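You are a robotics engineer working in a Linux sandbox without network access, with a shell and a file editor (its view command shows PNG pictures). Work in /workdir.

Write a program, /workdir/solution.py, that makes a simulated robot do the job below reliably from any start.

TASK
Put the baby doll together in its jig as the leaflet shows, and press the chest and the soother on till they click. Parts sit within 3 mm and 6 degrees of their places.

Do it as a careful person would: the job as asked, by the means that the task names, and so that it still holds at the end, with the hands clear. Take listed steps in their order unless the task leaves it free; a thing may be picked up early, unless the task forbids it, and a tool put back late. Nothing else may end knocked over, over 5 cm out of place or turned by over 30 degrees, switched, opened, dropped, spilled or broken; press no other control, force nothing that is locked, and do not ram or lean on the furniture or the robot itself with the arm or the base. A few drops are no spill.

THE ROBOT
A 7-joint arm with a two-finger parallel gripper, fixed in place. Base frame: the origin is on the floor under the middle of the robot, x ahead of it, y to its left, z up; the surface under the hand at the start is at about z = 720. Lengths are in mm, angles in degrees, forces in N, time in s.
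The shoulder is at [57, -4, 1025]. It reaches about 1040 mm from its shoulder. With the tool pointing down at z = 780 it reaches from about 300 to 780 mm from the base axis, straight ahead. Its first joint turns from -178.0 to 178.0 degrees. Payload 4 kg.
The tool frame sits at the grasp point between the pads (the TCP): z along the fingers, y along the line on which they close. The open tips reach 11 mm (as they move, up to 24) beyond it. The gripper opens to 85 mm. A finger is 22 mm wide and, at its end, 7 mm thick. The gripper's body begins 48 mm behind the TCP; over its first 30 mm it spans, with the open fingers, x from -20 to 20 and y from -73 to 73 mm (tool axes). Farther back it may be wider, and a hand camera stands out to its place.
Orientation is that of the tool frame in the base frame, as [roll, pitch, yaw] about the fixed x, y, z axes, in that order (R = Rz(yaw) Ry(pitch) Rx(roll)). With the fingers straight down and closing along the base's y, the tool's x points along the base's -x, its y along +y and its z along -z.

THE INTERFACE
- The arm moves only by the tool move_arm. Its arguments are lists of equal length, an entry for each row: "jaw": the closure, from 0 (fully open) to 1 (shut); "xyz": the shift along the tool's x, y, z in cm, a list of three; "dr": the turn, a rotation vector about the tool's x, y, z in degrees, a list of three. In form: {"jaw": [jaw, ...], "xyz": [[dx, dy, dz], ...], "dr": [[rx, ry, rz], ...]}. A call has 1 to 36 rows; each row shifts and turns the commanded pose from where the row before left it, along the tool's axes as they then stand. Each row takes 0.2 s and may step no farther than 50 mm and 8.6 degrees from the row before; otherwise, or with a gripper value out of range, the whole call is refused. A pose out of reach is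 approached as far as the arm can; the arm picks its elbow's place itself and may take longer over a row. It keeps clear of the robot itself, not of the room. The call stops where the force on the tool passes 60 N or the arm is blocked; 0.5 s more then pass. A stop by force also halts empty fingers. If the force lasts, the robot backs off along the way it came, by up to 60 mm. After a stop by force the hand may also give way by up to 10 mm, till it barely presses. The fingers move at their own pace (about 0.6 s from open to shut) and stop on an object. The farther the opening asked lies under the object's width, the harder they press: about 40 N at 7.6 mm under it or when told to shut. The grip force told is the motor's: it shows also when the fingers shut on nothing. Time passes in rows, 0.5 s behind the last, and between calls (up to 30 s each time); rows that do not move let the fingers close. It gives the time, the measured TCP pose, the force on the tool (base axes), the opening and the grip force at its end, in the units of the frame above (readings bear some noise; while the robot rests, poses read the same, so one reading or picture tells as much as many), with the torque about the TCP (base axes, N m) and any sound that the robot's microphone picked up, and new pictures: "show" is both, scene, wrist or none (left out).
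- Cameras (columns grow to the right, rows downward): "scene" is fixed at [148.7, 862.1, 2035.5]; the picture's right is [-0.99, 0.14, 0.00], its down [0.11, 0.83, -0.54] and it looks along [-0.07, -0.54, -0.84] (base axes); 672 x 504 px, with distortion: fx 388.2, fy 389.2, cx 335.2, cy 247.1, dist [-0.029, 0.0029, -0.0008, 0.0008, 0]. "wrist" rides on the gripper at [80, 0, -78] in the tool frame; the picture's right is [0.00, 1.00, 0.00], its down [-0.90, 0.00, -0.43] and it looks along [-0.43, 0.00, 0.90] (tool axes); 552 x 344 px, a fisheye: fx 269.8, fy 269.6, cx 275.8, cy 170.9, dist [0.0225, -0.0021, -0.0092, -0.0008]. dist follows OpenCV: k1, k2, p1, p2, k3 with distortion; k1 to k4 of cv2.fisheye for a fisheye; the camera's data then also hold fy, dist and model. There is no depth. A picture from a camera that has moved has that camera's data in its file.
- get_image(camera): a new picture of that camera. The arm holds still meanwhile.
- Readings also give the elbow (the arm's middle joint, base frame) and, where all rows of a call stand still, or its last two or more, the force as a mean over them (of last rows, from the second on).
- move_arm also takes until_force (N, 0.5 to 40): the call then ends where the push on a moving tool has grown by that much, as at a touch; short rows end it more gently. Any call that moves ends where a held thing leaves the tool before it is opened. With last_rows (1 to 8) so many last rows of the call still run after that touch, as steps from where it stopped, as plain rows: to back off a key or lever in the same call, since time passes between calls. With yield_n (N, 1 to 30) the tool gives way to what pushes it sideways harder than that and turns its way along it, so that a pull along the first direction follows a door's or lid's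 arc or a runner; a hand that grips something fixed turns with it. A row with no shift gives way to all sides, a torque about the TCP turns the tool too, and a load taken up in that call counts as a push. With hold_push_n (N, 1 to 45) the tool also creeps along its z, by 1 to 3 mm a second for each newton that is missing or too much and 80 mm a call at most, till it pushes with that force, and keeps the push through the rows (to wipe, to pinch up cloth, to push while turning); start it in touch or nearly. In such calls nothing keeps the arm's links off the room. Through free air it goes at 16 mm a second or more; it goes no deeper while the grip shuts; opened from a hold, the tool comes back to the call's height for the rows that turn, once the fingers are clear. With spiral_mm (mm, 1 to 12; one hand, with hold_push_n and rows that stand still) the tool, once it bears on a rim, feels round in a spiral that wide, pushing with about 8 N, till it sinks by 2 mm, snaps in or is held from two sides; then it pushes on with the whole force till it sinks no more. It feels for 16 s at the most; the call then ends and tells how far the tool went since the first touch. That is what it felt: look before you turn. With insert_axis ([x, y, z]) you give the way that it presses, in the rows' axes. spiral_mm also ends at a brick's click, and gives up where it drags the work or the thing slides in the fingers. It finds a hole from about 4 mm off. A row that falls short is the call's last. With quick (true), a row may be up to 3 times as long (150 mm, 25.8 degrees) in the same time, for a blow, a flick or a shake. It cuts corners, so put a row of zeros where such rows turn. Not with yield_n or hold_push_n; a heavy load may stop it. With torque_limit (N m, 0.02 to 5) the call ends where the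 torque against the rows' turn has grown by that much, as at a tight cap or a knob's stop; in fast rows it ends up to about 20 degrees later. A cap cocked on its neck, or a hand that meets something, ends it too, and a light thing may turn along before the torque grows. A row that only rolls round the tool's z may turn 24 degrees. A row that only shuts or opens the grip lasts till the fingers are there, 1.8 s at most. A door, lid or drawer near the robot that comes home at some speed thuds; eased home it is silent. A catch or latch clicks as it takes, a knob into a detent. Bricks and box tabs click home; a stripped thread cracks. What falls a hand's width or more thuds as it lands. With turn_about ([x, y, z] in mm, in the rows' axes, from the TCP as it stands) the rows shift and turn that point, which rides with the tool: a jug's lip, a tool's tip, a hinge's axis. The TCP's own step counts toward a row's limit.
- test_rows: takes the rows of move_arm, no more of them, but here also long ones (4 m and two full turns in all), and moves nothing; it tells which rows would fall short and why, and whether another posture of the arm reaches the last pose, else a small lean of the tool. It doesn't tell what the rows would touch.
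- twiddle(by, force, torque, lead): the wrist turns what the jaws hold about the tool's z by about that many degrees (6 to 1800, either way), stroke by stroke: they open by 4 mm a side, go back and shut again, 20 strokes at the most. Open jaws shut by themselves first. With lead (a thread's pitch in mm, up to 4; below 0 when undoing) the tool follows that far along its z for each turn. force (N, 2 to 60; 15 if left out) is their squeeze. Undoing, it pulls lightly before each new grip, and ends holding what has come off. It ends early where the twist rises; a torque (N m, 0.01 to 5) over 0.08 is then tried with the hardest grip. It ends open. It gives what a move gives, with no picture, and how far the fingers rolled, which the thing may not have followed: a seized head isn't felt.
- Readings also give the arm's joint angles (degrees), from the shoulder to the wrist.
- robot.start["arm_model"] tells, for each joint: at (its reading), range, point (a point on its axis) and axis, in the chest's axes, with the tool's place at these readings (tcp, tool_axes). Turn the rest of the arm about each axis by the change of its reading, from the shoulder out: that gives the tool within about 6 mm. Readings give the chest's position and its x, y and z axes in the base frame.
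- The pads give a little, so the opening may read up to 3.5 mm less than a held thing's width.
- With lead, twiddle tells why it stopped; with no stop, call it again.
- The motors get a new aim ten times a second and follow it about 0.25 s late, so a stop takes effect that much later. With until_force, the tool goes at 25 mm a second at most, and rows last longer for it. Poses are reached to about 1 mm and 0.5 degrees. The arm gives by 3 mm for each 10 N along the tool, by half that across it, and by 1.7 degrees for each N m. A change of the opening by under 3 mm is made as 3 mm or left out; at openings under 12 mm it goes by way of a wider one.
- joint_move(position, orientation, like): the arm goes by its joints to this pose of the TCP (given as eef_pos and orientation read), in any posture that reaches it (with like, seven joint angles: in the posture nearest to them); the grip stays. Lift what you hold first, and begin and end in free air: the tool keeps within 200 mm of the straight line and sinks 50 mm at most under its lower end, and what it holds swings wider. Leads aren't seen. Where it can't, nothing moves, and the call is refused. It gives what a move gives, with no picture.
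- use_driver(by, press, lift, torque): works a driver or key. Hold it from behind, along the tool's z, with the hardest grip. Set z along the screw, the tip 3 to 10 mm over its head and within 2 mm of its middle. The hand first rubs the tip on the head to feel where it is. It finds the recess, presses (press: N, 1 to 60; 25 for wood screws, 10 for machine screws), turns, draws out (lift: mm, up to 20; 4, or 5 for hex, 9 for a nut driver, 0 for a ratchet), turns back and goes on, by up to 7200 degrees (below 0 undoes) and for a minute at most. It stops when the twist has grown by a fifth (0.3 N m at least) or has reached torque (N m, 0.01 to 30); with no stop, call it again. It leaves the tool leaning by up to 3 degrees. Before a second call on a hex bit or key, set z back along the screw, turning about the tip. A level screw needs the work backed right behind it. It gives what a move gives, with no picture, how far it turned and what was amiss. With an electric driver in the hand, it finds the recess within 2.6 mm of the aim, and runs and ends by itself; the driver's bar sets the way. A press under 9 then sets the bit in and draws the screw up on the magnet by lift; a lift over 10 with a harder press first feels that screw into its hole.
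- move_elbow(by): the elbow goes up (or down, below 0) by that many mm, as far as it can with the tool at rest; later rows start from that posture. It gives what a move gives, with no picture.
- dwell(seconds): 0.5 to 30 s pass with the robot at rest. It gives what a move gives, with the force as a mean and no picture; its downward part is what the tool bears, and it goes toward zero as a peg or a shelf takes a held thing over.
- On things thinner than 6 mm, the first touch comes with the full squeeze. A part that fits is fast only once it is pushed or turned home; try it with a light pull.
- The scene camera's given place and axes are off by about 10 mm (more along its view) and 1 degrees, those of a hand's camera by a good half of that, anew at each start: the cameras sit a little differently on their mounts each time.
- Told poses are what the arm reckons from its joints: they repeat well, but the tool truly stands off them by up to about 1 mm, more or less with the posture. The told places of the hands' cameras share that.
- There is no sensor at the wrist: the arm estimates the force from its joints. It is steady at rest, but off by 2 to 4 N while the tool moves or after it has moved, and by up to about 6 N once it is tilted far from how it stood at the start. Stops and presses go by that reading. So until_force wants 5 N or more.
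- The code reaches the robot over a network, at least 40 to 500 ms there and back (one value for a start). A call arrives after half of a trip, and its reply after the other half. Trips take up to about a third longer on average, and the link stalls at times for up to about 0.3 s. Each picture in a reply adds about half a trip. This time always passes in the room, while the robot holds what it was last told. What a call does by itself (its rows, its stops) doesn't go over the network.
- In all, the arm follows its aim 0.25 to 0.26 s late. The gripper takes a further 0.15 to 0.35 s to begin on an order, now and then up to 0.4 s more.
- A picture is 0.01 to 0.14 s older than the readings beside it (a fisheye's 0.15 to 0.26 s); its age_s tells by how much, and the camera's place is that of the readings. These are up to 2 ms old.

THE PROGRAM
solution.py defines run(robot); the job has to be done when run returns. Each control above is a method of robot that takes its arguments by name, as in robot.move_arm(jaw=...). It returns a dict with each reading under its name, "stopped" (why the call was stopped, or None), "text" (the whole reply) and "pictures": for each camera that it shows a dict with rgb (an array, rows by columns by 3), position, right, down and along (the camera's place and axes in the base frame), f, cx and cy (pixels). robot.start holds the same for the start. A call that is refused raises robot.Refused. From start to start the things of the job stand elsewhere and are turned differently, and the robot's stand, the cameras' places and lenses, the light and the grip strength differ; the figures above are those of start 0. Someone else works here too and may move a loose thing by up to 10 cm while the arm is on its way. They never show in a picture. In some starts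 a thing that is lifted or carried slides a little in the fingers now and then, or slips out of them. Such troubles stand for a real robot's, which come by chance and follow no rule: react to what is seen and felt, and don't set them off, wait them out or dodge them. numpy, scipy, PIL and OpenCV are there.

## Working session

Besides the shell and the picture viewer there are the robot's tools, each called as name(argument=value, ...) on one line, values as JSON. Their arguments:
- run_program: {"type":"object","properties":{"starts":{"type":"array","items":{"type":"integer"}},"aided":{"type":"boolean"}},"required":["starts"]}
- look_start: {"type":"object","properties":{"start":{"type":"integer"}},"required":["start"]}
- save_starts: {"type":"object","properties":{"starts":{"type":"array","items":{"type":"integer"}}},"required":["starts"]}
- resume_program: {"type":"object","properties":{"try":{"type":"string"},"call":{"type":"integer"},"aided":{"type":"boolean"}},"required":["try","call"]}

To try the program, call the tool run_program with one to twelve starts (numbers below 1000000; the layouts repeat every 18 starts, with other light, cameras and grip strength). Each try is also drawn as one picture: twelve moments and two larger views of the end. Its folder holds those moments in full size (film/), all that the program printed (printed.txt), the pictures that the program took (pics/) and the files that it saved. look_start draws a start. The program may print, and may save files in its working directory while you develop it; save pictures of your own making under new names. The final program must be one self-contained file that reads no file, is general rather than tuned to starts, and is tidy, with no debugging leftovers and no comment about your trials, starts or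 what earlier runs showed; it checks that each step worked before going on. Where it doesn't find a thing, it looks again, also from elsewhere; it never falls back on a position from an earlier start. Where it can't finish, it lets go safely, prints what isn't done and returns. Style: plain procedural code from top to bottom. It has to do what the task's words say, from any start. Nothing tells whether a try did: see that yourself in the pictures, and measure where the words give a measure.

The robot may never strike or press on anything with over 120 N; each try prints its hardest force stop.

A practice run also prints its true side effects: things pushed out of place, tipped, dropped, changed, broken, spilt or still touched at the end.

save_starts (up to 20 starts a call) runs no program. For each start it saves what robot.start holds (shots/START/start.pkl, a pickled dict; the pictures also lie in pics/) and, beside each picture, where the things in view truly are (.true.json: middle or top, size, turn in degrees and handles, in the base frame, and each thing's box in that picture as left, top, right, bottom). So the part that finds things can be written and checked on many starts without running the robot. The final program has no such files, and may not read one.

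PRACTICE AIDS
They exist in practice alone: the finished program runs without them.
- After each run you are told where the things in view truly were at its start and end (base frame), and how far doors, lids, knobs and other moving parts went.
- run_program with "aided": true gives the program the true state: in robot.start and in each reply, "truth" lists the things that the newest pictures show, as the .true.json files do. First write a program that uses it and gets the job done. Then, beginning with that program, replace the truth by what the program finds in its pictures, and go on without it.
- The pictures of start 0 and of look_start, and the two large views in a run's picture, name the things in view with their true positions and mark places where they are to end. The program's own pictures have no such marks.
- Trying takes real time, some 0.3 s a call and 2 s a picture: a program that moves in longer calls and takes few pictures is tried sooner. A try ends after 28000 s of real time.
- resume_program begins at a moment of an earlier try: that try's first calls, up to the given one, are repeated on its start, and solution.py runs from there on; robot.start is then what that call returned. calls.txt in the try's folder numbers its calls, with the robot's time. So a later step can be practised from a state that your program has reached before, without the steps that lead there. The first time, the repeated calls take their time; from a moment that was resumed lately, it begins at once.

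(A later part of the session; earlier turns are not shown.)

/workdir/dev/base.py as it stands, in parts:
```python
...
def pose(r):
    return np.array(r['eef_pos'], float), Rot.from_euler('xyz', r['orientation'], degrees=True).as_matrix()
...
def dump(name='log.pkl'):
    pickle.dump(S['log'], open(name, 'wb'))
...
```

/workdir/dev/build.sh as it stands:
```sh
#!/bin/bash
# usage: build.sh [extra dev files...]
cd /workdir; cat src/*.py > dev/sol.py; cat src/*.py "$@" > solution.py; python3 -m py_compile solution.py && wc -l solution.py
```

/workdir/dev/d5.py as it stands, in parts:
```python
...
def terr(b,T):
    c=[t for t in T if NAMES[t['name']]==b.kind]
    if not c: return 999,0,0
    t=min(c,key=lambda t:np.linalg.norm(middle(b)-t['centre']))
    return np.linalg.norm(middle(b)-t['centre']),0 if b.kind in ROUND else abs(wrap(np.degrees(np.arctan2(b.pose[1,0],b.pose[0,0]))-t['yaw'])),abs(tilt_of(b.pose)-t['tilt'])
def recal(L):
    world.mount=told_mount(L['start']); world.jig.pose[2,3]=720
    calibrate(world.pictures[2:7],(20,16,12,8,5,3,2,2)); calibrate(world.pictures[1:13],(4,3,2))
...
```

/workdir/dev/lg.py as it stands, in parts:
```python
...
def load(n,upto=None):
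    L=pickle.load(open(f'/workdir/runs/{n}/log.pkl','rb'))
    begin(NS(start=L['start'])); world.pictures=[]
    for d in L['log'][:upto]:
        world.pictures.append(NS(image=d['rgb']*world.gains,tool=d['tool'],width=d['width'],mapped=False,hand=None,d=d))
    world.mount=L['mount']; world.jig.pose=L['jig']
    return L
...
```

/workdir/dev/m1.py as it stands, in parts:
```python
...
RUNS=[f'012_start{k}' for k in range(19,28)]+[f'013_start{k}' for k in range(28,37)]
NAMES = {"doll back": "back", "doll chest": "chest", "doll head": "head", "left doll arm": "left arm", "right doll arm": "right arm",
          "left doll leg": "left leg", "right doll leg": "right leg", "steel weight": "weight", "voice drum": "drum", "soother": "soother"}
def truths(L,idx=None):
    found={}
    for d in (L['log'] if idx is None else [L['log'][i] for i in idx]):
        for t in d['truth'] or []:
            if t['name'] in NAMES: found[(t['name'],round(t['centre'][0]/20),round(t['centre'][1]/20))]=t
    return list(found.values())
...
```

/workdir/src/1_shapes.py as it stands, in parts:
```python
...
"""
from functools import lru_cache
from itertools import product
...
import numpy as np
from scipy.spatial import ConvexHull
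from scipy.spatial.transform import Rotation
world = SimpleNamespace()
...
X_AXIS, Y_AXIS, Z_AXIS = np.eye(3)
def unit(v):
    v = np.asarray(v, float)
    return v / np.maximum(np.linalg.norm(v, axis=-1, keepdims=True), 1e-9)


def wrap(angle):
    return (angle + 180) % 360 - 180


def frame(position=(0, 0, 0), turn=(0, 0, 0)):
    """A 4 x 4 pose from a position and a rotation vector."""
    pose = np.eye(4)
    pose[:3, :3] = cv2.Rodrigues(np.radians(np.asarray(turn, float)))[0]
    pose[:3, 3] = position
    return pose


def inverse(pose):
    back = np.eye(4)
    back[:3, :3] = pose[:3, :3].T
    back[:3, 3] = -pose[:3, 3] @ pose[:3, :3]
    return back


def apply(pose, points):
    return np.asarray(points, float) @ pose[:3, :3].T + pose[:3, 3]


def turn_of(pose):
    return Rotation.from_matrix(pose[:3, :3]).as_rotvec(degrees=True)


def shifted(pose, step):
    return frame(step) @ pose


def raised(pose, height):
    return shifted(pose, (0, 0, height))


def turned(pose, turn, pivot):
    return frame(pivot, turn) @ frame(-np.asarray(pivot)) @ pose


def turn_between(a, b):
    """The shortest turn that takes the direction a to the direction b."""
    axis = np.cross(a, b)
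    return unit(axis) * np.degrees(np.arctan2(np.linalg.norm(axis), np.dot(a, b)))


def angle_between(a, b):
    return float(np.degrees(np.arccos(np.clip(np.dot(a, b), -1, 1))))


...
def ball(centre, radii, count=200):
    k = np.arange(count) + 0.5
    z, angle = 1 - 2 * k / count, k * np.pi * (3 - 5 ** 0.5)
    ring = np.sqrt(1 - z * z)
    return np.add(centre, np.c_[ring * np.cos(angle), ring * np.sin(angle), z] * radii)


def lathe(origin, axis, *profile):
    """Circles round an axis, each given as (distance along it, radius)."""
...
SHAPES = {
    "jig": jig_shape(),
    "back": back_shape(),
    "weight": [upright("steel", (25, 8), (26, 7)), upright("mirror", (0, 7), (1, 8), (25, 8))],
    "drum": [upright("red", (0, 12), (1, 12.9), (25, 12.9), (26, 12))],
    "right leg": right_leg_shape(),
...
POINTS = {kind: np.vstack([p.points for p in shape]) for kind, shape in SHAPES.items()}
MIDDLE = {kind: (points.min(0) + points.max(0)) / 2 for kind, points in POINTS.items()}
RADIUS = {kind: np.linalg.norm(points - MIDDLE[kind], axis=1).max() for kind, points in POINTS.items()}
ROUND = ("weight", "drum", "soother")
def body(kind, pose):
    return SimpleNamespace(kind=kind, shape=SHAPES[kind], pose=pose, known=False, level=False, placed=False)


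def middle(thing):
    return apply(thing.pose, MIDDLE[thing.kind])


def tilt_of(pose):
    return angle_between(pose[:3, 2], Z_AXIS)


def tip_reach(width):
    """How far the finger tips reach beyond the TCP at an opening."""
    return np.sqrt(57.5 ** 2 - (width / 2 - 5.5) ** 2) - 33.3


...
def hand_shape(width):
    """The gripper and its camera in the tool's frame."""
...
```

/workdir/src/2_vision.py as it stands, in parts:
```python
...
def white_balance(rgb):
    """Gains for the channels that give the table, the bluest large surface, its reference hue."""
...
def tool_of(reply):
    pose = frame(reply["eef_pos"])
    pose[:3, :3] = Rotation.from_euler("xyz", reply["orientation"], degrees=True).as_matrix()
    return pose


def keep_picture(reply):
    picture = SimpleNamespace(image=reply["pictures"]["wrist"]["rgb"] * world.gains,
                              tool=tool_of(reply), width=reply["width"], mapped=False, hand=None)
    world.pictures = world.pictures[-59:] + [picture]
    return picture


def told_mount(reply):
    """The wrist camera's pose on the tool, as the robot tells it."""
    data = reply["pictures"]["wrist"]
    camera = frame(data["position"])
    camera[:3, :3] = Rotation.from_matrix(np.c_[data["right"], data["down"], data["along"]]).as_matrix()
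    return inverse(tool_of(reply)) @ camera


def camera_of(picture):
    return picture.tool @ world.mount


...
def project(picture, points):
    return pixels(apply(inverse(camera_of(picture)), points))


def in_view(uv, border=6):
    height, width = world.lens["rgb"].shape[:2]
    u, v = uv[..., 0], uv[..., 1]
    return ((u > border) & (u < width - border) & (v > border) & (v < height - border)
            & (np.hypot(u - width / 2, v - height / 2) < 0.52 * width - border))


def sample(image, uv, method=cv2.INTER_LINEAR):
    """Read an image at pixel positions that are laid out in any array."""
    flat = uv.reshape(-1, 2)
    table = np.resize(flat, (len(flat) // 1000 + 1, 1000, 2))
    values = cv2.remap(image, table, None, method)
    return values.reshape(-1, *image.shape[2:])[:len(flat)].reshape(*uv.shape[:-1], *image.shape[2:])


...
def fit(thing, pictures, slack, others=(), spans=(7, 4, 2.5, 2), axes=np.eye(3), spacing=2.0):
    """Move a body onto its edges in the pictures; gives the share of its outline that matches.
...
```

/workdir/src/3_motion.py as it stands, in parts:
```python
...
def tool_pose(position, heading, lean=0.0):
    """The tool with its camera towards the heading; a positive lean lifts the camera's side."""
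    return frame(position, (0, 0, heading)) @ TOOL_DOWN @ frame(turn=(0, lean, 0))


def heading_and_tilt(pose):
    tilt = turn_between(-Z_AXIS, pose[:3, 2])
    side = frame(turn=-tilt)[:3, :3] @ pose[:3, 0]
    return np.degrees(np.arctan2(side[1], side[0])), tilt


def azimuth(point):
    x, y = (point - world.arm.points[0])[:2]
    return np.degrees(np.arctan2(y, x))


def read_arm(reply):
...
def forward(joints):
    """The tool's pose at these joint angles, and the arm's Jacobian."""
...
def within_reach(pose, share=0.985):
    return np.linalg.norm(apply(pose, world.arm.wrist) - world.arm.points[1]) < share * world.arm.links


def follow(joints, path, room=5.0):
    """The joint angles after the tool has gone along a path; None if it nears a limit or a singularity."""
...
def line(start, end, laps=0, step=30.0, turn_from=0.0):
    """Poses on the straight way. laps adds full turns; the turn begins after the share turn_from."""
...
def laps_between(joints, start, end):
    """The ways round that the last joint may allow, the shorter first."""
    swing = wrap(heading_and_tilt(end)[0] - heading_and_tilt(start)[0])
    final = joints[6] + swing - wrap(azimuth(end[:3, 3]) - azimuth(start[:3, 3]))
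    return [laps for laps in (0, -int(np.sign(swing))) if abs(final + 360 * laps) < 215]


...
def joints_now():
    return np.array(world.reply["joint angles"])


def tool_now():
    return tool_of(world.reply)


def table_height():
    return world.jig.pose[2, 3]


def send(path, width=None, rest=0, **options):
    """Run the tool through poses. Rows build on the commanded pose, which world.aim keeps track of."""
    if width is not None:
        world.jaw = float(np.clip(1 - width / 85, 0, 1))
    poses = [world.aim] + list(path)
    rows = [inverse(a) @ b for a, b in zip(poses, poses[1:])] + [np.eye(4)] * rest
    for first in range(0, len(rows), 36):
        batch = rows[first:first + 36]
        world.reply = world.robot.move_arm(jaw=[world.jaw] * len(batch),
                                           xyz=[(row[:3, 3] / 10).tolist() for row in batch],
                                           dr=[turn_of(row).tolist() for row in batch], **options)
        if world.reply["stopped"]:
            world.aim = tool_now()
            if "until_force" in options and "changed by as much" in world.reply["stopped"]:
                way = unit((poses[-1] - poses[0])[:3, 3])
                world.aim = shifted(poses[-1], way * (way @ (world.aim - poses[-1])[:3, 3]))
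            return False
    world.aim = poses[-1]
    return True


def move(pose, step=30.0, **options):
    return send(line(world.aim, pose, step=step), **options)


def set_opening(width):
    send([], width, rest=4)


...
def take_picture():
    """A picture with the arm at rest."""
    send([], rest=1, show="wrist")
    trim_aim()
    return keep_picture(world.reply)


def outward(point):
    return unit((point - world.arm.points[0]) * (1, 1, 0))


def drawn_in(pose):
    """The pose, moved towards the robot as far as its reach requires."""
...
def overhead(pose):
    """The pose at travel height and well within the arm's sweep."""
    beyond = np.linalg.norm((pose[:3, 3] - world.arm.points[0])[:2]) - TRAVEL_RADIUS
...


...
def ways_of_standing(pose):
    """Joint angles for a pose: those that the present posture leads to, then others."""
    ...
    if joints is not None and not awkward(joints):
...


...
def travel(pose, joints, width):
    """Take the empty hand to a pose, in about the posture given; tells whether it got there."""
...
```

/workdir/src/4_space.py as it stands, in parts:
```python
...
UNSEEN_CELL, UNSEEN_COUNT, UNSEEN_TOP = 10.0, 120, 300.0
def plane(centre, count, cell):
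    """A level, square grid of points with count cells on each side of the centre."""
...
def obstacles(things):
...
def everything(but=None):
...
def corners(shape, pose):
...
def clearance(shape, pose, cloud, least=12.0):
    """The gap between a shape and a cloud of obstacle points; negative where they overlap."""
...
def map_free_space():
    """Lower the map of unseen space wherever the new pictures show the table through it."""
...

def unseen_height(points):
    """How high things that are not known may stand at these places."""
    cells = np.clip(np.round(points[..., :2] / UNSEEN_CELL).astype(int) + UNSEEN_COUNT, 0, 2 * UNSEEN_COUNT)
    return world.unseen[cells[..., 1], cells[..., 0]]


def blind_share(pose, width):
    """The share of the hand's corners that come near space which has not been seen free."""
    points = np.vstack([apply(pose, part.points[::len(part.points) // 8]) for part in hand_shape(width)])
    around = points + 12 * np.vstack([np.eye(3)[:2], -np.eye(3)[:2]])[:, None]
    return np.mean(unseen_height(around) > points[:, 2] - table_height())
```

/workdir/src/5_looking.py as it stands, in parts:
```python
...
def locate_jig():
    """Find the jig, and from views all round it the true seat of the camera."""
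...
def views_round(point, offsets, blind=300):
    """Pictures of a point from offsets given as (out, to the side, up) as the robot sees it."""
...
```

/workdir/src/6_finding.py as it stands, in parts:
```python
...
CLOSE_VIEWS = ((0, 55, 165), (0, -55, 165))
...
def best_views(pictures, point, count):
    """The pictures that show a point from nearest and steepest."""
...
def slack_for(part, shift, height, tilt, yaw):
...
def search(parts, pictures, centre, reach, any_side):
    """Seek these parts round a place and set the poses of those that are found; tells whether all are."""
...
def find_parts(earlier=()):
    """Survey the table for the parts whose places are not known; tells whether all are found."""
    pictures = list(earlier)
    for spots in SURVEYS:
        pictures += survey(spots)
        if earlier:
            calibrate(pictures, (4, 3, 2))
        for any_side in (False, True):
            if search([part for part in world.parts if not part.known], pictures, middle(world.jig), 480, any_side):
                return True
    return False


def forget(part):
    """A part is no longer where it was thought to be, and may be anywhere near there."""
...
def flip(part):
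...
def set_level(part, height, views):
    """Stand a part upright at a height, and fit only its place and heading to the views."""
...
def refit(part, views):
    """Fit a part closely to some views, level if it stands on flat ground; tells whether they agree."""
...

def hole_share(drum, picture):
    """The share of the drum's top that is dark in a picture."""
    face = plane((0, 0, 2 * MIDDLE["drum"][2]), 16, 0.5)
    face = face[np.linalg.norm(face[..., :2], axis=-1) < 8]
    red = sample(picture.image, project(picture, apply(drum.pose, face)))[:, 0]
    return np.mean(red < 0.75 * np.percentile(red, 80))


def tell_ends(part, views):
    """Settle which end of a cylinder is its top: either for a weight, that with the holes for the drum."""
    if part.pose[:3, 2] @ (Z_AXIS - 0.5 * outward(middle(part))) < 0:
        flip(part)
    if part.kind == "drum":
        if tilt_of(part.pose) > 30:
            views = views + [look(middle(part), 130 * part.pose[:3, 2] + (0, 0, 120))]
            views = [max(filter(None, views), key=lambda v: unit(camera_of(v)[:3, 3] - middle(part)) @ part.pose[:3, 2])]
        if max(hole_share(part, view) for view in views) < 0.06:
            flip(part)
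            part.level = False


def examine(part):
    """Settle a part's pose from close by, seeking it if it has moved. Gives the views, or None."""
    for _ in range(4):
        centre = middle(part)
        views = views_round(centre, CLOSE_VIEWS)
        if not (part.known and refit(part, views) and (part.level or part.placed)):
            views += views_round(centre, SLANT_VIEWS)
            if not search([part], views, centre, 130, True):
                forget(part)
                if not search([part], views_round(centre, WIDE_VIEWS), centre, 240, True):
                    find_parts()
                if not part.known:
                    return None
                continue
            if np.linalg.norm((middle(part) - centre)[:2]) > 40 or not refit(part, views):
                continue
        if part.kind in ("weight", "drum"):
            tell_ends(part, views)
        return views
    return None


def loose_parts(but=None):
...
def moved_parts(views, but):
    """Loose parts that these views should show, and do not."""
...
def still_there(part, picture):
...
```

View /workdir/v.png

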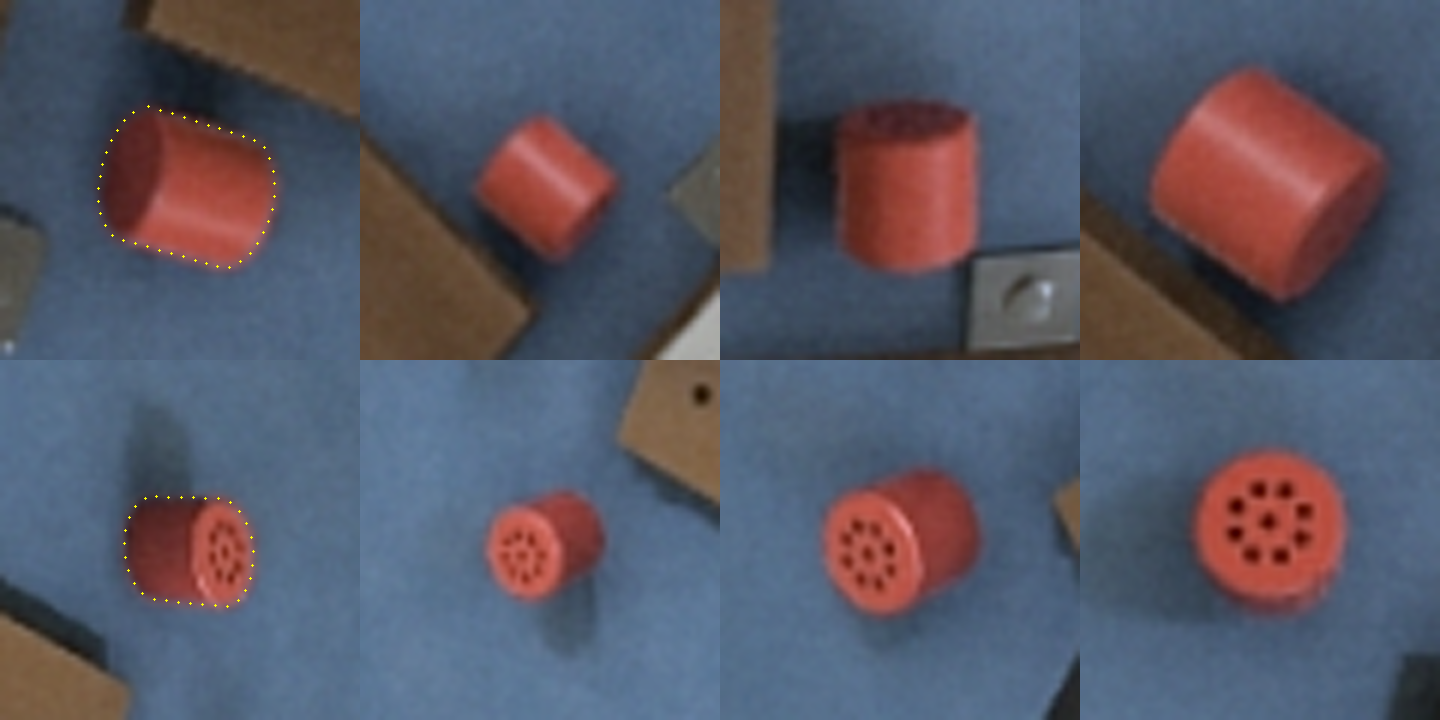

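```bash
cd /workdir && python3 - <<'E'
s=open('src/6_finding.py').read()
a=s.index('def hole_share'); b=s.index('def tell_ends')
s=s[:a]+'''def hole_contrast(drum, picture):
    """How much darker the ring of holes is than the rest of the drum's top."""
    top = (0, 0, 2 * MIDDLE["drum"][2])
    holes, plain = (lathe(top, Z_AXIS, *((0, radius) for radius in radii)) for radii in ((5.8, 6.8), (3.2, 9.6)))
    red = [sample(picture.image, project(picture, apply(drum.pose, ring)))[:, 0].mean() for ring in (holes, plain)]
    return 1 - red[0] / red[1]


'''+s[b:]
s=s.replace('if max(hole_share(part, view) for view in views) < 0.06:','if np.mean([hole_contrast(part, view) for view in views]) < 0.05:')
open('src/6_finding.py','w').write(s)
E
dev/build.sh; cd dev; cat > f3.py <<'E'
from d5 import *
for n in RUNS[int(sys.argv[1])::2]:
    L=load(n); world.parts=[body('drum',frame((0,0,-500)))]; recal(L); T=truths(L); pics=world.pictures[1:]
    t=[t for t in T if NAMES[t['name']]=='drum'][0]; p=world.parts[0]; c=np.array(t['centre'])
    v=best_views(pics,c,3); search([p],v,c,130,True); r=refit(p,v); out=[]
    for k in range(2):
        for q in pics:
            d=camera_of(q)[:3,3]-middle(p); cs=unit(d)@p.pose[:3,2]
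            if in_view(project(q,middle(p)),25) and cs>(0.6 if t['tilt']<30 else 0.25) and np.linalg.norm(d)<300: out.append(f"{k}:{cs:.1f}/{hole_contrast(p,q):.2f}")
        flip(p)
    print(n,r,p.level,np.round(terr(p,T),1),*out)
E
(python3 f3.py 0 > /tmp/a.txt &  python3 f3.py 1 > /tmp/b.txt; wait); cat /tmp/a.txt /tmp/b.txt
```

```text
1584 solution.py
012_start19 True True [1. 0. 0.] 0:0.8/0.19 0:0.8/0.23 0:1.0/0.27 0:0.8/0.18
012_start21 True True [0.8 0.  0. ] 0:0.8/0.19 0:0.8/0.17
012_start23 True True [0.5 0.  0. ] 0:0.7/0.17 0:0.8/0.18
012_start25 True True [1.3 0.  0. ]
012_start27 True True [1.8 0.  0. ] 0:0.8/0.26 0:0.8/0.21 0:0.8/0.25
013_start29 True False [1. 0. 1.] 0:0.7/-0.03 0:0.3/-0.01
013_start31 True False [1.7 0.  0.2] 0:0.7/0.12 0:0.9/0.24 0:0.9/0.21 0:1.0/0.25
013_start33 True True [1.1 0.  0. ] 0:1.0/0.18
013_start35 True True [1.9 0.  0. ] 0:0.8/0.14 0:0.8/0.09
012_start20 True True [0.3 0.  0. ]
012_start22 True False [1.6 0.  8.3] 0:1.0/0.23
012_start24 True True [0.9 0.  0. ] 0:1.0/0.16
012_start26 True False [1.4 0.  0.5] 0:1.0/0.18 0:0.8/0.19 0:0.8/0.20 0:0.9/0.24 0:0.8/0.15
013_start28 True True [0.7 0.  0. ] 0:0.9/0.18 0:0.7/0.16 0:0.8/0.19 0:0.8/0.15
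013_start30 True False [0.5 0.  0.5] 0:1.0/0.24 0:1.0/0.27 0:1.0/0.30 0:0.9/0.26 0:0.8/0.23
013_start32 True True [1.1 0.  0. ] 0:1.0/0.17
013_start34 True True [1.6 0.  0. ] 0:1.0/0.27
013_start36 True True [0.5 0.  0. ] 0:0.8/0.15
```

```bash
cd /workdir && python3 - <<'E'
def sub(f,a,b):
    s=open(f).read(); assert s.count(a)==1,(f,a,s.count(a)); open(f,'w').write(s.replace(a,b))
s=open('src/4_space.py').read()
a=s.index('def unseen_height'); b=s.index('def blind_share')
s=s[:a]+'''def cells_of(points):
    """The rows and columns of places in the map of unseen space."""
    cells = np.clip(np.round(points[..., :2] / UNSEEN_CELL).astype(int) + UNSEEN_COUNT, 0, 2 * UNSEEN_COUNT)
    return cells[..., 1], cells[..., 0]


def terrain(but, ceiling):
    """For each cell of the map, how high known things stand there, or unseen ones up to a ceiling."""
    cloud, heights = obstacles(everything(but)), np.minimum(world.unseen, ceiling)
    np.maximum.at(heights, cells_of(cloud), cloud[:, 2] - table_height())
    return heights


'''+s[b:].replace('unseen_height(around)','world.unseen[cells_of(around)]')
open('src/4_space.py','w').write(s)
sub('src/3_motion.py','''        if world.reply["stopped"]:
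''','''        world.clicked |= bool(re.search(r"heard:.*(snap|click)", world.reply["text"]))
        if world.reply["stopped"]:
''')
sub('src/1_shapes.py','from functools import','import re\nfrom functools import')
E
cat > src/7_planning.py <<'E'


# ---------------------------------------------------------------- planning

def mirrored_grips(grips):
    return [((x, -y, z), -heading, *rest) for (x, y, z), heading, *rest in grips]


# A point between the pads, the direction along them, the part's width there, a cost,
# and whether the part is round about that direction.
LEG_GRIPS = [((37, -7.7, 10.7), -25, 22.5, 0, True), ((42, -9.8, 10.4), -25, 22, 1, True),
             ((60, -11.4, 9), 8.4, 18.5, 8, True),
             *(((80, -10, 23), heading, 14.8, 10, False) for heading in (45, 90, 135))]
ARM_GRIPS = [((0.3, -21.5, 9), 94, 18.4, 0, True), ((3, -24.2, 8.5), 0, 48.4, 10, False)]
GRIPS = {
    "back": [((2, 0, 17), 0, 57.6, 0, False), ((2, 0, 9), 0, 57.6, 3, False), ((0, 0, 17), 90, 75.6, 9, False)],
    "chest": [((5, 0, 10), 0, 57.4, 0, False), ((5, 0, 4), 0, 57.4, 6, False), ((0, 0, 10), 90, 75.4, 12, False)],
    "weight": [((0, 0, 23), 0, 16, 0, False), ((0, 0, 13), 0, 16, 4, False)],
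    "drum": [((0, 0, 23), 0, 25.8, 0, False), ((0, 0, 13), 0, 25.8, 4, False)],
    "soother": [((0, 0, 13), 0, 12, 0, False)],
    "head": [((-45, 0, 28), 0, 58, 0, True), ((-50, 0, 28), 0, 58, 2, True),
             ((-44, 0, 28), 35, 57, 10, False), ((-44, 0, 28), -35, 57, 10, False)],
    "right leg": LEG_GRIPS, "left leg": mirrored_grips(LEG_GRIPS),
    "right arm": ARM_GRIPS, "left arm": mirrored_grips(ARM_GRIPS),
}
FLOORS = (-99, 2.5, 5, 8, 12, 17, 20.5, 22)
HOVER, OPEN_BY, RELEASE_BY, STEEPEST = 60, 11, 6, 62
RELEASE_TILTS = np.array([frame(turn=(roll, 0, 0)) @ tool_pose((0, 0, 0), 0, lean)
                          for roll in range(-36, 37, 12) for lean in range(-60, 61, 12)])
DIRECTIONS = np.vstack([-Z_AXIS, ball((0, 0, 0), 1, 1500)])


def tilt_cost(tool):
    return 0.5 * (np.degrees(np.arccos(np.clip(-tool[..., 2, 2], -1, 1))) / 9) ** 1.7


def on_end(part):
    """Whether a round part stands on an end, so that it can be taken from any side."""
    return part.kind in ROUND and abs(part.pose[2, 2]) > 0.93


def pad_places(part, approach, width):
    """Tool poses for an approach to a point, with costs: the pads reach past the point as far as
    the ground allows, and each of the floors in the part's own frame."""
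    slide, depth = np.meshgrid(np.arange(-10, 10.1), np.arange(1, 11.1, 0.5))
    costs = 45 / np.sqrt((12 - abs(slide)) * (depth + 1)) - 3.75

    def lowest(pose):
        x, y, z, height = pose[2]
        return height + x * slide - 11 * abs(x) - abs(y) * (width + OPEN_BY + 15) / 2 + z * depth

    above = lowest(part.pose @ approach) - apply(part.pose, POINTS[part.kind])[:, 2].min()
    level, best = lowest(approach), set()
    sides = [True] + [slide > 4, slide < -4] * (part.kind in ROUND and approach[2, 2] < -0.95)
    for margin, floor, side in product((1.5, 6), FLOORS, sides):
        allowed = (above >= margin) & (level >= floor) & side
        if allowed.any():
            best.add(np.where(allowed, costs, np.inf).argmin())
    return [(approach @ frame((slide.flat[k], 0, depth.flat[k] - tip_reach(width))), costs.flat[k]) for k in best]


def grips(part):
    """Ways to hold a part as it lies: the tool's pose in the part's frame, the width and a cost."""
    for contact, heading, width, cost, rod in GRIPS[part.kind]:
        rolls = range(-84, 96, 12) if rod and tilt_of(part.pose) > 10 else (0,)
        for roll, side, lean in product(rolls, (0,) if on_end(part) else (0, 180), range(-180, 180, 12)):
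            approach = frame(contact, (0, 0, heading)) @ frame(turn=(roll, 0, 0)) @ tool_pose((0, 0, 0), side, lean)
            tool = part.pose @ approach
            if angle_between(tool[:3, 2], -Z_AXIS) < STEEPEST and abs(tool[2, 1]) < 0.6:
                for grip, extra in pad_places(part, approach, width):
                    yield grip, width, cost + extra + 15 * tool[2, 1] ** 2 + tilt_cost(tool)


def backed_off(pose, distance=HOVER):
    return pose @ frame((0, 0, -distance))


def hand_cost(pose, opening, cloud):
    """How tight or doubtful a place is for the hand; infinite where it cannot go."""
    opening = min(round(opening), 85)
    hand = hand_shape(opening)
    if not within_reach(pose) or corners(hand, pose)[:, 2].min() < table_height() + 0.8:
        return np.inf
    gap = clearance(hand, pose, cloud, 6.0)
    if gap < 0.5:
        return np.inf
    roll = abs(wrap(heading_and_tilt(pose)[0] - azimuth(pose[:3, 3])))
    return 12 / (gap + 0.3) + 200 * blind_share(pose, opening) + max(roll - 150, 0) / 5


def spins(pose, free):
    return [pose @ frame(turn=(0, 0, spin)) for spin in (range(0, 360, 15) if free else (0,))]


def filled(points, count):
    """The points, and more of them in between."""
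    few = points[::max(len(points) // count, 1)]
    return np.vstack([points, ((few[:, None] + few) / 2).reshape(-1, 3)])


def carry_path(hold, start, end, joints):
    """A path close over the terrain for the hand with a part in it, up to a pose above the end; or None."""
    ground = cv2.dilate(terrain(hold.part, 35), np.ones((3, 3))) + table_height()
    width, best = round(hold.width), (0.12, None)
    points = np.vstack([filled(apply(hold.pose, POINTS[hold.part.kind]), 20)]
                       + [filled(part.points, 8) for part in hand_shape(width)])
    for laps, margin, detour in product(laps_between(joints, start, end), (11, 40, 80), (0, 90)):
        across = [start] + line(start, end, laps, step=16)
        index = np.arange(len(across))
        bulge = np.minimum(detour, 16 * np.minimum(index, index[::-1]))
        across = [shifted(pose, -inward * outward(pose[:3, 3])) for pose, inward in zip(across, bulge)]
        lifts = [(ground[cells_of(cloud)] - cloud[:, 2]).max() + margin
                 for cloud in (apply(pose, points) for pose in across)]
        heights = np.maximum(lifts, 8 + 16 * (index == index[-1])) + [pose[2, 3] for pose in across]
        heights = (heights - 8 * np.maximum(abs(index[:, None] - index) - 1, 0)).max(1)
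        across = [drawn_in(raised(pose, height - pose[2, 3])) for pose, height in zip(across, heights)]
        blind = max(blind_share(pose, width) for pose in across)
        path = line(start, across[0], step=10) + across
        if blind < best[0] - 0.01 and follow(joints, path + line(across[-1], end), room=4) is not None:
            best = blind, path
            if blind < 0.02:
                break
    return best[1]


def free_spots(part, count=5):
    """Places on clear table, well within reach, where a part can be set down; each with a cost."""
    grid = plane((0, 0, table_height()), UNSEEN_COUNT, UNSEEN_CELL)
    taken = (terrain(part, 0) > 0) | (world.unseen > 15)
    room = cv2.distanceTransform(np.uint8(~taken), cv2.DIST_L2, 5) * UNSEEN_CELL - RADIUS[part.kind]
    radius = np.linalg.norm((grid - world.arm.points[0])[..., :2], axis=-1)
    way = np.linalg.norm(grid - middle(part), axis=-1) + np.linalg.norm(grid - middle(world.jig), axis=-1) / 2
    cost = way / 60 + np.maximum(65 - room, 0) / 5 + np.maximum(abs(radius - 560) - 90, 0) / 8 + 100 * (room < 18)
    for _ in range(count):
        spot = grid[np.unravel_index(cost.argmin(), cost.shape)]
        yield cost.min(), spot
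        cost[np.linalg.norm(grid - spot, axis=-1) < 70] = np.inf


@lru_cache(maxsize=None)
def landing_costs(kind):
    """For each of the DIRECTIONS that may point down when a part is let go, how badly it then settles."""
    volumes = [ConvexHull(part.points).volume for part in SHAPES[kind]]
    centre = np.average([part.points.mean(0) for part in SHAPES[kind]], 0, volumes)
    height, cosines = (DIRECTIONS @ (POINTS[kind] - centre).T).max(1), DIRECTIONS @ DIRECTIONS.T
    rest = np.where(cosines > np.cos(np.radians(11)), height, np.inf).argmin(1)
    for _ in range(7):
        rest = rest[rest]
    tilt = np.degrees(np.arccos(-DIRECTIONS[:, 2]))
    tilt = np.minimum(tilt, 180 - tilt) if kind == "weight" else tilt
    near = cosines > np.cos(np.radians(14))
    return 0.5 * (near @ tilt[rest]) / near.sum(1) + 0.3 * tilt


def table_releases(part, grip, width, spots):
    """The best tilts at which to set a part down so that it ends upright: a cost, and tool poses with costs."""
    held, downs = inverse(grip), -RELEASE_TILTS[:, 2, :3]
    under = (downs @ apply(held, POINTS[part.kind]).T).max(1)
    drop = np.maximum((downs @ corners(hand_shape(min(round(width + RELEASE_BY), 85)), frame()).T).max(1) + 1.5 - under, 0)
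    costs = landing_costs(part.kind)[(downs @ held[:3, :3] @ DIRECTIONS.T).argmax(1)] + tilt_cost(RELEASE_TILTS) + 2 * drop

    def poses(k):
        for (cost, spot), heading in product(spots, range(0, 360, 30)):
            tool = frame(turn=(0, 0, heading)) @ RELEASE_TILTS[k]
            yield cost, shifted(tool, spot - apply(tool @ held, MIDDLE[part.kind]) * (1, 1, 0) + (0, 0, under[k] + drop[k]))

    return [(costs[k], poses(k)) for k in np.argsort(costs)[:3]]


def doll_releases(part, grip, goal):
    return [(tilt_cost(goal @ grip), ((0, pose @ grip) for pose in spins(goal, part.kind in ROUND)))]


def turn_cost(start, end):
    return abs(wrap(heading_and_tilt(start)[0] - heading_and_tilt(end)[0])) / 90


def cheapest(pairs, count):
    return sorted((pair for pair in pairs if pair[0] < np.inf), key=lambda pair: pair[0])[:count]


def plan_transfer(part, goal=None, limit=np.inf):
    """The best way to take a part to its goal, or else to clear table; None if there is none."""
    map_free_space()
    all_round, others = obstacles(everything()), obstacles(everything(but=part))
    if part.kind in ROUND and not on_end(part):
        part.pose = part.pose @ frame(turn=(0, 0, np.degrees(np.arctan2(part.pose[2, 1], part.pose[2, 0]))))
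    spots, options = list(free_spots(part)), []
    ways = [(cost + extra, grip, width, poses) for grip, width, cost in grips(part) for extra, poses in
            (table_releases(part, grip, width, spots) if goal is None else doll_releases(part, grip, goal))]
    for cost, grip, width, poses in cheapest(ways, 2000):
        if cost + 4 > limit or len(options) > 60 and cost - 4 > min(option[0] for option in options):
            break
        picks = cheapest(((hand_cost(pose @ grip, width + OPEN_BY, all_round), pose @ grip)
                          for pose in spins(part.pose, on_end(part))), 10)
        places = cheapest(((extra + hand_cost(pose, width + RELEASE_BY, others), pose)
                           for extra, pose in (poses if picks else ())), 10)
        options += cheapest(((cost + first + second + turn_cost(pick, place), pick, place, grip, width)
                             for (first, pick), (second, place) in product(picks, places)), 15)
    for cost, pick, place, grip, width in cheapest(options, 80):
        hold = SimpleNamespace(part=part, pose=inverse(grip), width=width)
        for joints in ways_of_standing(backed_off(pick)) if cost < limit else ():
            at_pick = follow(joints, line(backed_off(pick), pick))
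            if at_pick is not None and carry_path(hold, pick, place, at_pick):
                part.pose = pick @ hold.pose
                return SimpleNamespace(cost=cost, hold=hold, joints=joints, goal=place @ hold.pose)
    return None
E
cat > src/8_handling.py <<'E'


# ---------------------------------------------------------------- handling

# How far above its place a part is sure to have entered, and its play there along x and y.
FITS = {"back": (2.8, (1.2, 1.2)), "weight": (4.3, (0.5, 0.5)), "drum": (4.3, (0.5, 0.5)),
        "right leg": (3.5, (1.5, 0.7)), "left leg": (3.5, (1.5, 0.7)), "head": (3.5, (1.5, 0.7)),
        "right arm": (3.5, (0.7, 1.5)), "left arm": (3.5, (0.7, 1.5)),
        "chest": (5, (0.7, 0.7)), "soother": (4, (0.7, 0.7))}
POCKET_DEPTH, HARDEST_PUSH = 7.1, 48


def holding():
    return world.reply["width"] > 85 * (1 - world.jaw) + 4


def tool_for(hold, pose):
    return pose @ inverse(hold.pose)


def pick_up(plan):
    """Grip a part as planned; tells whether it is in the fingers."""
    hold, part = plan.hold, plan.hold.part
    opening = min(hold.width + OPEN_BY, 85)
    if not travel(backed_off(tool_for(hold, part.pose)), plan.joints, opening):
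        return False
    set_opening(opening)
    if not still_there(part, take_picture()):
        return False
    pick = tool_for(hold, part.pose)
    if move(backed_off(pick, 38), step=12) and move(pick, step=3, until_force=7):
        set_opening(max(hold.width - 14, 0))
        if holding() and abs(world.reply["width"] - hold.width) < 6:
            planned, hold.pose = hold.pose, inverse(tool_now()) @ part.pose
            hold.pose[1, 3] += (apply(planned, MIDDLE[part.kind]) - apply(hold.pose, MIDDLE[part.kind]))[1]
            return True
        set_opening(opening)
    part.known = False
    move(backed_off(world.aim), step=12)
    return False


def carry(hold, goal):
    """Take the held part to a pose above its goal; tells whether it got there."""
    path = carry_path(hold, world.aim, tool_for(hold, goal), joints_now())
    return (path is not None and send(path) and move(raised(tool_for(hold, goal), 24), step=8) and holding()
            and np.linalg.norm((tool_now() - world.aim)[:3, 3]) < 6)


def see_in_hand(hold, picture):
    """Find how the part sits in the fingers, where it may have slid; tells whether it is seen there."""
    part, results = hold.part, []
    roll = 0.01 if part.kind in ROUND else 2
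    for slack, spans, bonus in (((1, 1, 0.03, 0.05, 0.05, roll), (7, 4, 2.5, 2), 0.1),
                                ((3, 0.7, 3, 0.5, 6, roll), (12, 8, 5, 3, 2, 2), 0)):
        part.pose = picture.tool @ hold.pose
        results.append((fit(part, [picture], slack, everything(), spans, picture.tool[:3, :3]) + bonus, part.pose))
    share, part.pose = max(results, key=lambda result: result[0])
    if share > 0.5:
        hold.pose = inverse(picture.tool) @ part.pose
    return share > 0.5


def lower(place):
    """Go down to a pose and on until the tool touches; gives where it then is, from that pose."""
    if move(raised(place, 10.5), step=2.5, until_force=6):
        move(raised(place, -5), step=1.0, until_force=5)
    return (tool_now() - place)[:3, 3]


def push_home():
    """From a touch, push straight down with growing force until it clicks; then ease off."""
    touch, idle = tool_now(), np.array(world.reply["wrist_force"])
    jacobian = forward(joints_now())[1]
    give = jacobian[:3] @ jacobian[2]
    for _ in range(26):
        force, drift = world.reply["wrist_force"] - idle, (tool_now() - touch)[:3, 3]
        if world.clicked or force[2] > HARDEST_PUSH or drift[2] < -7:
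            break
        step = -2 * give / give[2] * (0.6, 0.6, 1) + (0.3 * force - 0.7 * drift) * (1, 1, 0)
        if not send([shifted(world.aim, step)], rest=1):
            break
    move(tool_now(), step=3)
    return world.clicked


def insert(hold, goal, ray):
    """Lower a part into its place. While it lands on the rim, lift it and try the likeliest spot left.

    The picture's ray tells the way in which the part's place is least sure."""
    kind, place = hold.part.kind, tool_for(hold, goal)
    entered, play = FITS[kind]
    slant = (ray @ goal[:3, :2]) / abs(ray[2])
    along = unit(slant)
    spots = plane((0, 0, 0), 15, 0.2).reshape(-1, 3)[:, :2]
    fits = np.linalg.norm((spots[:, None] - spots) / play, axis=-1) < 1
    untried, centre, bias, highest = np.ones(len(spots)), np.zeros(2), np.zeros(2), -np.inf
    for _ in range(9 if kind in ("weight", "drum") else 4):
        spread = np.hypot((spots - centre) @ along / 0.8, (spots - centre) @ (-along[1], along[0]) / 0.45)
        spot = spots[(fits @ (untried / (1 + spread ** 2 / 6) ** 4)).argmax()]
        aim = shifted(place, goal[:3, :2] @ (spot - bias))
        move(raised(aim, 15), step=5)
        reached = (lower(aim) + (aim - place)[:3, 3]) @ goal[:3, :3]
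        if not holding() or reached[2] > 14:
            break
        if reached[2] < max(entered, highest - 4) and (kind != "soother" or push_home()):
            return True
        highest = max(highest, reached[2])
        if kind in ("weight", "drum"):
            centre = -0.7 * np.clip(highest - POCKET_DEPTH, -3, 3) * slant
        untried[np.linalg.norm((spots - reached[:2]) / play, axis=1) < 1] *= 0.2
        bias += 0.4 * (reached[:2] - spot)
        move(raised(world.aim, 3), step=3)
    return False


def seat(hold, goal):
    """Put the held part into its place, sighting it against the body that takes it; tells whether it is in."""
    part, taker = hold.part, hold.part.taker
    place = inverse(taker.pose) @ goal
    for _ in range(3 if part.kind in ROUND else 2):
        if not (holding() and move(raised(tool_for(hold, taker.pose @ place), 24), step=8)):
            return False
        picture = take_picture()
        if not see_in_hand(hold, picture):
            return False
        fit(taker, [picture], slack_for(taker, 2, 0.02, 0.01, 2), everything(), (5, 3, 2, 2))
        goal = taker.pose @ place
        if insert(hold, goal, unit(middle(part) - camera_of(picture)[:3, 3])):
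            return True
    return part.kind not in ROUND and holding() and lower(tool_for(hold, goal))[2] < 10


def set_down(hold):
    """Lower the held part onto clear table if that can be reached, else onto what is under it."""
    hold.part.pose = tool_now() @ hold.pose
    cloud = obstacles(everything(but=hold.part))
    releases = table_releases(hold.part, inverse(hold.pose), hold.width, list(free_spots(hold.part)))
    places = [(cost + extra + hand_cost(pose, hold.width + RELEASE_BY, cloud) + turn_cost(world.aim, pose), pose)
              for cost, poses in releases for extra, pose in poses]
    for _, place in cheapest(places, 20):
        if carry(hold, place @ hold.pose):
            lower(place)
            return
        if not holding():
            return
    move(raised(world.aim, table_height() - world.aim[2, 3]), step=3, until_force=6)


def let_go(hold):
    """Open the fingers and draw them clear. If the part has slipped out, it has to be sought."""
    hold.part.pose = tool_now() @ hold.pose
    hold.part.level = False
    if holding():
        set_opening(world.reply["width"] + RELEASE_BY)
        move(backed_off(world.aim, 16), step=4)
        move(backed_off(world.aim, HOVER - 16), step=20)
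    else:
        forget(hold.part)
        move(drawn_in(raised(world.aim, HOVER)), step=12)
    world.hold = None


def transfer(plan, into_doll):
    """Pick a part up and put it down as planned; tells whether all went so."""
    if not pick_up(plan):
        return False
    hold = world.hold = plan.hold
    world.clicked = False
    done = carry(hold, plan.goal) and (not into_doll or seat(hold, plan.goal))
    if not done:
        send([], rest=3)
        if holding():
            set_down(hold)
    elif not into_doll:
        lower(tool_for(hold, plan.goal))
    done = done and holding()
    let_go(hold)
    return done


def press(part):
    """Push a part down with the shut finger tips; tells whether it clicked."""
    top = apply(part.pose, (0, 0, POINTS[part.kind][:, 2].max()))
    cloud = obstacles(everything(but=part))
    poses = [raised(tool_pose(top, heading), tip_reach(0)) for heading in range(0, 360, 15)]
    for _, pose in cheapest(((hand_cost(p, 0, cloud) + turn_cost(world.aim, p), p) for p in poses), 24):
        joints = next(ways_of_standing(raised(pose, 25)), None)
        if joints is not None and travel(raised(pose, 25), joints, 0):
            set_opening(0)
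            lower(pose)
            push_home()
            move(raised(world.aim, HOVER), step=10)
            break
    return world.clicked
E
cat > src/9_run.py <<'E'


# ------------------------------------------------------------------ the job

# The leaflet's steps: the part, what takes it, and its place in the frame of that.
STEPS = (("back", "jig", (0, 0, 12.6)),
         ("weight", "back", (15.2, 11.3, 3.5)), ("weight", "back", (15.2, -11.3, 3.5)),
         ("drum", "back", (-12.2, 0, 3.5)),
         ("right leg", "back", (31.1, -14, 3)), ("left leg", "back", (31.1, 14, 3)),
         ("right arm", "back", (-21.75, -22, 6)), ("left arm", "back", (-21.75, 22, 6)),
         ("head", "back", (-31.1, 0, -6.3)), ("chest", "back", (0, 0, 19.7)),
         ("soother", "head", (-25.5, 0, 51.5)))
PRESSED = ("chest", "soother")


def begin(robot):
    start = robot.start
    world.robot, world.reply, world.aim, world.jaw = robot, start, tool_of(start), 0.0
    world.arm, world.lens, world.mount = read_arm(start), start["pictures"]["wrist"], told_mount(start)
    world.gains, world.clicked, world.hold = white_balance(world.lens["rgb"]), False, None
    world.unseen = np.full((2 * UNSEEN_COUNT + 1,) * 2, UNSEEN_TOP)
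    world.jig, world.parts, world.pictures = body("jig", frame((0, 0, 720))), [], []
    for kind, taker, place in STEPS:
        part = body(kind, frame())
        part.taker, part.place = next(p for p in [world.jig] + world.parts if p.kind == taker), frame(place)
        world.parts.append(part)
    keep_picture(start)


def goal_of(part):
    return part.taker.pose @ part.place


def in_place(part, shift=2.5, turn=5.0, proud=0.0):
    """Whether a part sits in its place; one that is yet to be pressed home may stand proud of it."""
    error = inverse(goal_of(part)) @ part.pose
    x, y, z = apply(error, MIDDLE[part.kind]) - MIDDLE[part.kind]
    return (np.linalg.norm((x, y, z - np.clip(z, 0, proud))) < shift
            and (tilt_of(error) if part.kind in ROUND else np.linalg.norm(turn_of(error))) < turn)


def gap_between(one, other):
    """The level distance between two bodies."""
    return cKDTree(obstacles([one])[:, :2]).query(obstacles([other])[:, :2])[0].min()


def inspect(part):
    """Examine a part, and follow up the loose ones that are seen to have moved; tells whether it is found."""
    views = examine(part)
    for other in moved_parts(views or [], part):
        forget(other)
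        examine(other)
    return views is not None


def set_aside(part):
    """Move a part to clear table; tells whether that worked."""
    plan = inspect(part) and plan_transfer(part)
    return bool(plan) and transfer(plan, False) and inspect(part)


def advance(part, limit):
    """Make one move towards seating a part: clear its place, put it in, or set it down to grip it anew."""
    target = body(part.kind, goal_of(part))
    near = sorted(loose_parts(but=part), key=lambda other: gap_between(other, target))
    if near and gap_between(near[0], target) < 8:
        set_aside(near[0])
        return
    if part.kind == "soother":
        plan = plan_transfer(part, target.pose, limit + 30)
    else:
        ready = part.level if part.kind in ROUND else tilt_of(part.pose) < 15
        plan = ready and plan_transfer(part, target.pose, limit)
    if plan:
        part.placed = transfer(plan, True)
    elif part.set_down and part.level and near and gap_between(near[0], target) < 60:
        set_aside(near[0])
    else:
        plan = plan_transfer(part)
        if plan:
            part.set_down = transfer(plan, False)
        elif near:
            set_aside(min(near, key=lambda other: gap_between(other, part)))


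def put_in(part):
    """Go on until a part is seen in its place, and has clicked if it is to; tells whether it is."""
    part.set_down, reseated, world.clicked = False, 0, False
    for attempt in range(14):
        if not inspect(part):
            return False
        must_press = part.kind in PRESSED and not world.clicked
        if part.kind in PRESSED and world.clicked and in_place(part, 4, 15):
            part.placed = True
        else:
            lenient = 1 + 0.2 * min(reseated, 2)
            reseated += part.placed
            part.placed = in_place(part, 2.5 * lenient, 5 * lenient, 3 * must_press)
        if not part.placed:
            advance(part, 30 + 6 * attempt)
        elif must_press and reseated < 4:
            press(part)
        else:
            return not must_press
    return False


def assemble():
    """Do the leaflet's steps; gives what is not done, or None."""
    if not locate_jig():
        return "the jig was not found"
    find_parts(world.pictures[1:])
    for step, part in enumerate(world.parts):
        if part.kind == "chest":
            for inner in world.parts[:step]:
                if not (refit(inner, world.views) and in_place(inner)) and not put_in(inner):
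                    return f"the {inner.kind} is out of its place, and the chest and the soother are not on"
        if not put_in(part):
            return "not in place: " + ", ".join(other.kind for other in world.parts[step:])
        if part.kind == "back":
            set_level(part, goal_of(part)[2, 3], world.views)
    return None


def run(robot):
    begin(robot)
    try:
        problem = assemble()
    except robot.Refused as refusal:
        problem = f"the robot refused a move ({refusal})"
        world.aim = tool_now()
        if world.hold:
            set_down(world.hold)
            let_go(world.hold)
    move(overhead(world.aim))
    print(f"Not done: {problem}." if problem else "The doll is together; the chest and the soother have clicked.")
E
sed -i 's/from scipy.spatial import ConvexHull/from scipy.spatial import ConvexHull, cKDTree/' src/1_shapes.py
python3 - <<'E'
s=open('/workdir/src/6_finding.py').read()
s=s.replace('''seeking it if it has moved. Gives the views, or None."""''','''seeking it if it has moved; tells whether it is found."""''')
s=s.replace('''        views = views_round(centre, CLOSE_VIEWS)
''','''        views = world.views = views_round(centre, CLOSE_VIEWS)
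''').replace('''                if not part.known:
                    return None''','''                if not part.known:
                    return False''').replace('''        return views
    return None''','''        return True
    return False''')
open('/workdir/src/6_finding.py','w').write(s)
s=open('/workdir/src/9_run.py').read()
s=s.replace('''    views = examine(part)
    for other in moved_parts(views or [], part):
        forget(other)
        examine(other)
    return views is not None''','''    found, views = examine(part), world.views
    for other in moved_parts(views, part):
        forget(other)
        examine(other)
    world.views = views
    return found''')
open('/workdir/src/9_run.py','w').write(s)
E
dev/build.sh; cat dev/t5.py | head -40
```

```text
1807 solution.py
from lg import *
import time
L=load('007_start0')
_LOG=L['log']; exec(open('trace.py').read().split('_TR =')[0]); _say=print; exec(open('seed.py').read())
find_parts()
world.reply=dict(world.reply); world.reply['joint angles']=_LOG[-1]['q']; world.aim=_LOG[-1]['tool']
t=time.time(); map_free_space(); print(time.time()-t)
cv2.imwrite('/workdir/v.png',cv2.resize(np.uint8(world.unseen[60:200,130:240]*0.85),None,fx=5,fy=5,interpolation=0))
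for kind,taker,place in STEPS:
    part=next(p for p in world.parts if p.kind==kind and not p.placed); rec=next(p for p in everything() if p.kind==taker)
    t=time.time(); r=plan_transfer(part,[(0,rec.pose@frame(place))],30)
    if r is None:
        print('stage'); r=plan_transfer(part,list(free_spots(part)))
    if r: print(kind,round(time.time()-t,1),round(r.cost,1),r.grip[:3,3].round(1),heading_and_tilt(r.goal@r.grip),r.joints.round())
    else: print(kind,None)
    part.pose=rec.pose@frame(place); part.placed=True
```

```bash
cd /workdir && python3 - <<'E'
s=open('/workdir/src/9_run.py').read()
a=s.index('def assemble'); b=s.index('def run(robot)')
s=s[:a]+'''def check_inside(parts):
    """Look the parts in the back over, and seat anew those that have shifted; tells whether all sit."""
    back = parts[0]
    views = views_round(middle(back), CLOSE_VIEWS)
    if views:
        set_level(back, goal_of(back)[2, 3], views)
    return all(refit(part, views) and in_place(part) or put_in(part) for part in parts[1:])


def assemble():
    """Do the leaflet's steps; gives what is not done, or None."""
    if not locate_jig():
        return "the jig was not found"
    find_parts(world.pictures[1:])
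    for step, part in enumerate(world.parts):
        if part.kind == "chest" and not check_inside(world.parts[:step]):
            return "a part in the back is out of its place, so the chest and the soother are not on"
        if not put_in(part):
            return "not in place: " + ", ".join(other.kind for other in world.parts[step:])
        if part.kind == "back":
            set_level(part, goal_of(part)[2, 3], world.views)
    return None


'''+s[b:]
open('/workdir/src/9_run.py','w').write(s)
E
dev/build.sh; cd dev; cat > t5.py <<'E'
from d5 import *
import os,sol
def setup(n):
    L=load(n); f=f'/tmp/{n}.pkl'
    if os.path.exists(f):
        world.mount,world.jig.pose,ps=pickle.load(open(f,'rb'))
        for p,(pose,lv) in zip(world.parts,ps): p.pose,p.level,p.known=pose,lv,True
    else:
        recal(L); pics=world.pictures[1:]
        search(world.parts,pics,middle(world.jig),480,False) or search([p for p in world.parts if not p.known],pics,middle(world.jig),480,True)
        for p in world.parts:
            v=best_views(pics,middle(p),3)
            if not(refit(p,v) and p.level): search([p],v,middle(p),130,True); refit(p,v)
            if p.kind in('weight','drum') and p.pose[2,2]<0: flip(p)
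        pickle.dump((world.mount,world.jig.pose,[(p.pose,p.level) for p in world.parts]),open(f,'wb'))
    world.reply=dict(world.reply); world.reply['joint angles']=L['log'][-1]['q']; world.aim=L['log'][-1]['tool']
    return L
def desc(pl): return f"{pl.cost:.0f}/{angle_between(tool_for(pl.hold,pl.hold.part.pose)[:3,2],-Z_AXIS):.0f}"
if __name__=='__main__':
  for n in RUNS[int(sys.argv[1])::2]:
    setup(n); out=[]; t0=time.time()
    def fake(plan,into):
        p=plan.hold.part; out.append(('' if into else 'S:')+p.kind[0]+p.kind.split()[-1][0]+desc(plan)+('' if into or tilt_of(plan.goal)<1 else f'(t{tilt_of(plan.goal):.0f})'))
        p.pose=plan.goal; p.level=not into
        if not into: p.pose=turned(p.pose,turn_between(p.pose[:3,2],Z_AXIS),middle(p)); p.pose[2,3]=table_height()
        return True
    sol.transfer=fake; sol.inspect=lambda p: True
    for p in world.parts:
        p.set_down=False
        for a in range(4):
            advance(p,30+6*a)
            if p.placed: break
        else: out.append('FAIL '+p.kind); p.pose=goal_of(p); p.placed=True
    print(n[-2:],*out,round(time.time()-t0),flush=True)
E
(python3 t5.py 0 > /tmp/a.txt 2>&1 &  python3 t5.py 1 > /tmp/b.txt 2>&1; wait); cat /tmp/a.txt /tmp/b.txt
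```

```text
1814 solution.py
Traceback (most recent call last):
  File "/workdir/dev/t5.py", line 31, in <module>
    advance(p,30+6*a)
    ~~~~~~~^^^^^^^^^^
  File "/workdir/dev/sol.py", line 1738, in advance
    set_aside(near[0])
    ~~~~~~~~~^^^^^^^^^
  File "/workdir/dev/sol.py", line 1729, in set_aside
    plan = inspect(part) and plan_transfer(part)
                             ~~~~~~~~~~~~~^^^^^^
  File "/workdir/dev/sol.py", line 1457, in plan_transfer
    ways = [(cost + extra, grip, width, poses) for grip, width, cost in grips(part) for extra, poses in
                                                                        ~~~~~^^^^^^
  File "/workdir/dev/sol.py", line 1338, in grips
    for grip, extra in pad_places(part, approach, width):
                       ~~~~~~~~~~^^^^^^^^^^^^^^^^^^^^^^^
  File "/workdir/dev/sol.py", line 1322, in pad_places
    sides = [True] + [slide > 4, slide < -4] * (part.kind in ROUND and approach[2, 2] < -0.95)
                     ~~~~~~~~~~~~~~~~~~~~~~~~^~~~~~~~~~~~~~~~~~~~~~~~~~~~~~~~~~~~~~~~~~~~~~~~~
TypeError: can't multiply sequence by non-int of type 'numpy.bool'
Traceback (most recent call last):
  File "/workdir/dev/t5.py", line 31, in <module>
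    advance(p,30+6*a)
    ~~~~~~~^^^^^^^^^^
  File "/workdir/dev/sol.py", line 1744, in advance
    plan = ready and plan_transfer(part, target.pose, limit)
                     ~~~~~~~~~~~~~^^^^^^^^^^^^^^^^^^^^^^^^^^
  File "/workdir/dev/sol.py", line 1457, in plan_transfer
    ways = [(cost + extra, grip, width, poses) for grip, width, cost in grips(part) for extra, poses in
                                                                        ~~~~~^^^^^^
  File "/workdir/dev/sol.py", line 1338, in grips
    for grip, extra in pad_places(part, approach, width):
                       ~~~~~~~~~~^^^^^^^^^^^^^^^^^^^^^^^
  File "/workdir/dev/sol.py", line 1322, in pad_places
    sides = [True] + [slide > 4, slide < -4] * (part.kind in ROUND and approach[2, 2] < -0.95)
                     ~~~~~~~~~~~~~~~~~~~~~~~~^~~~~~~~~~~~~~~~~~~~~~~~~~~~~~~~~~~~~~~~~~~~~~~~~
TypeError: can't multiply sequence by non-int of type 'numpy.bool'
```

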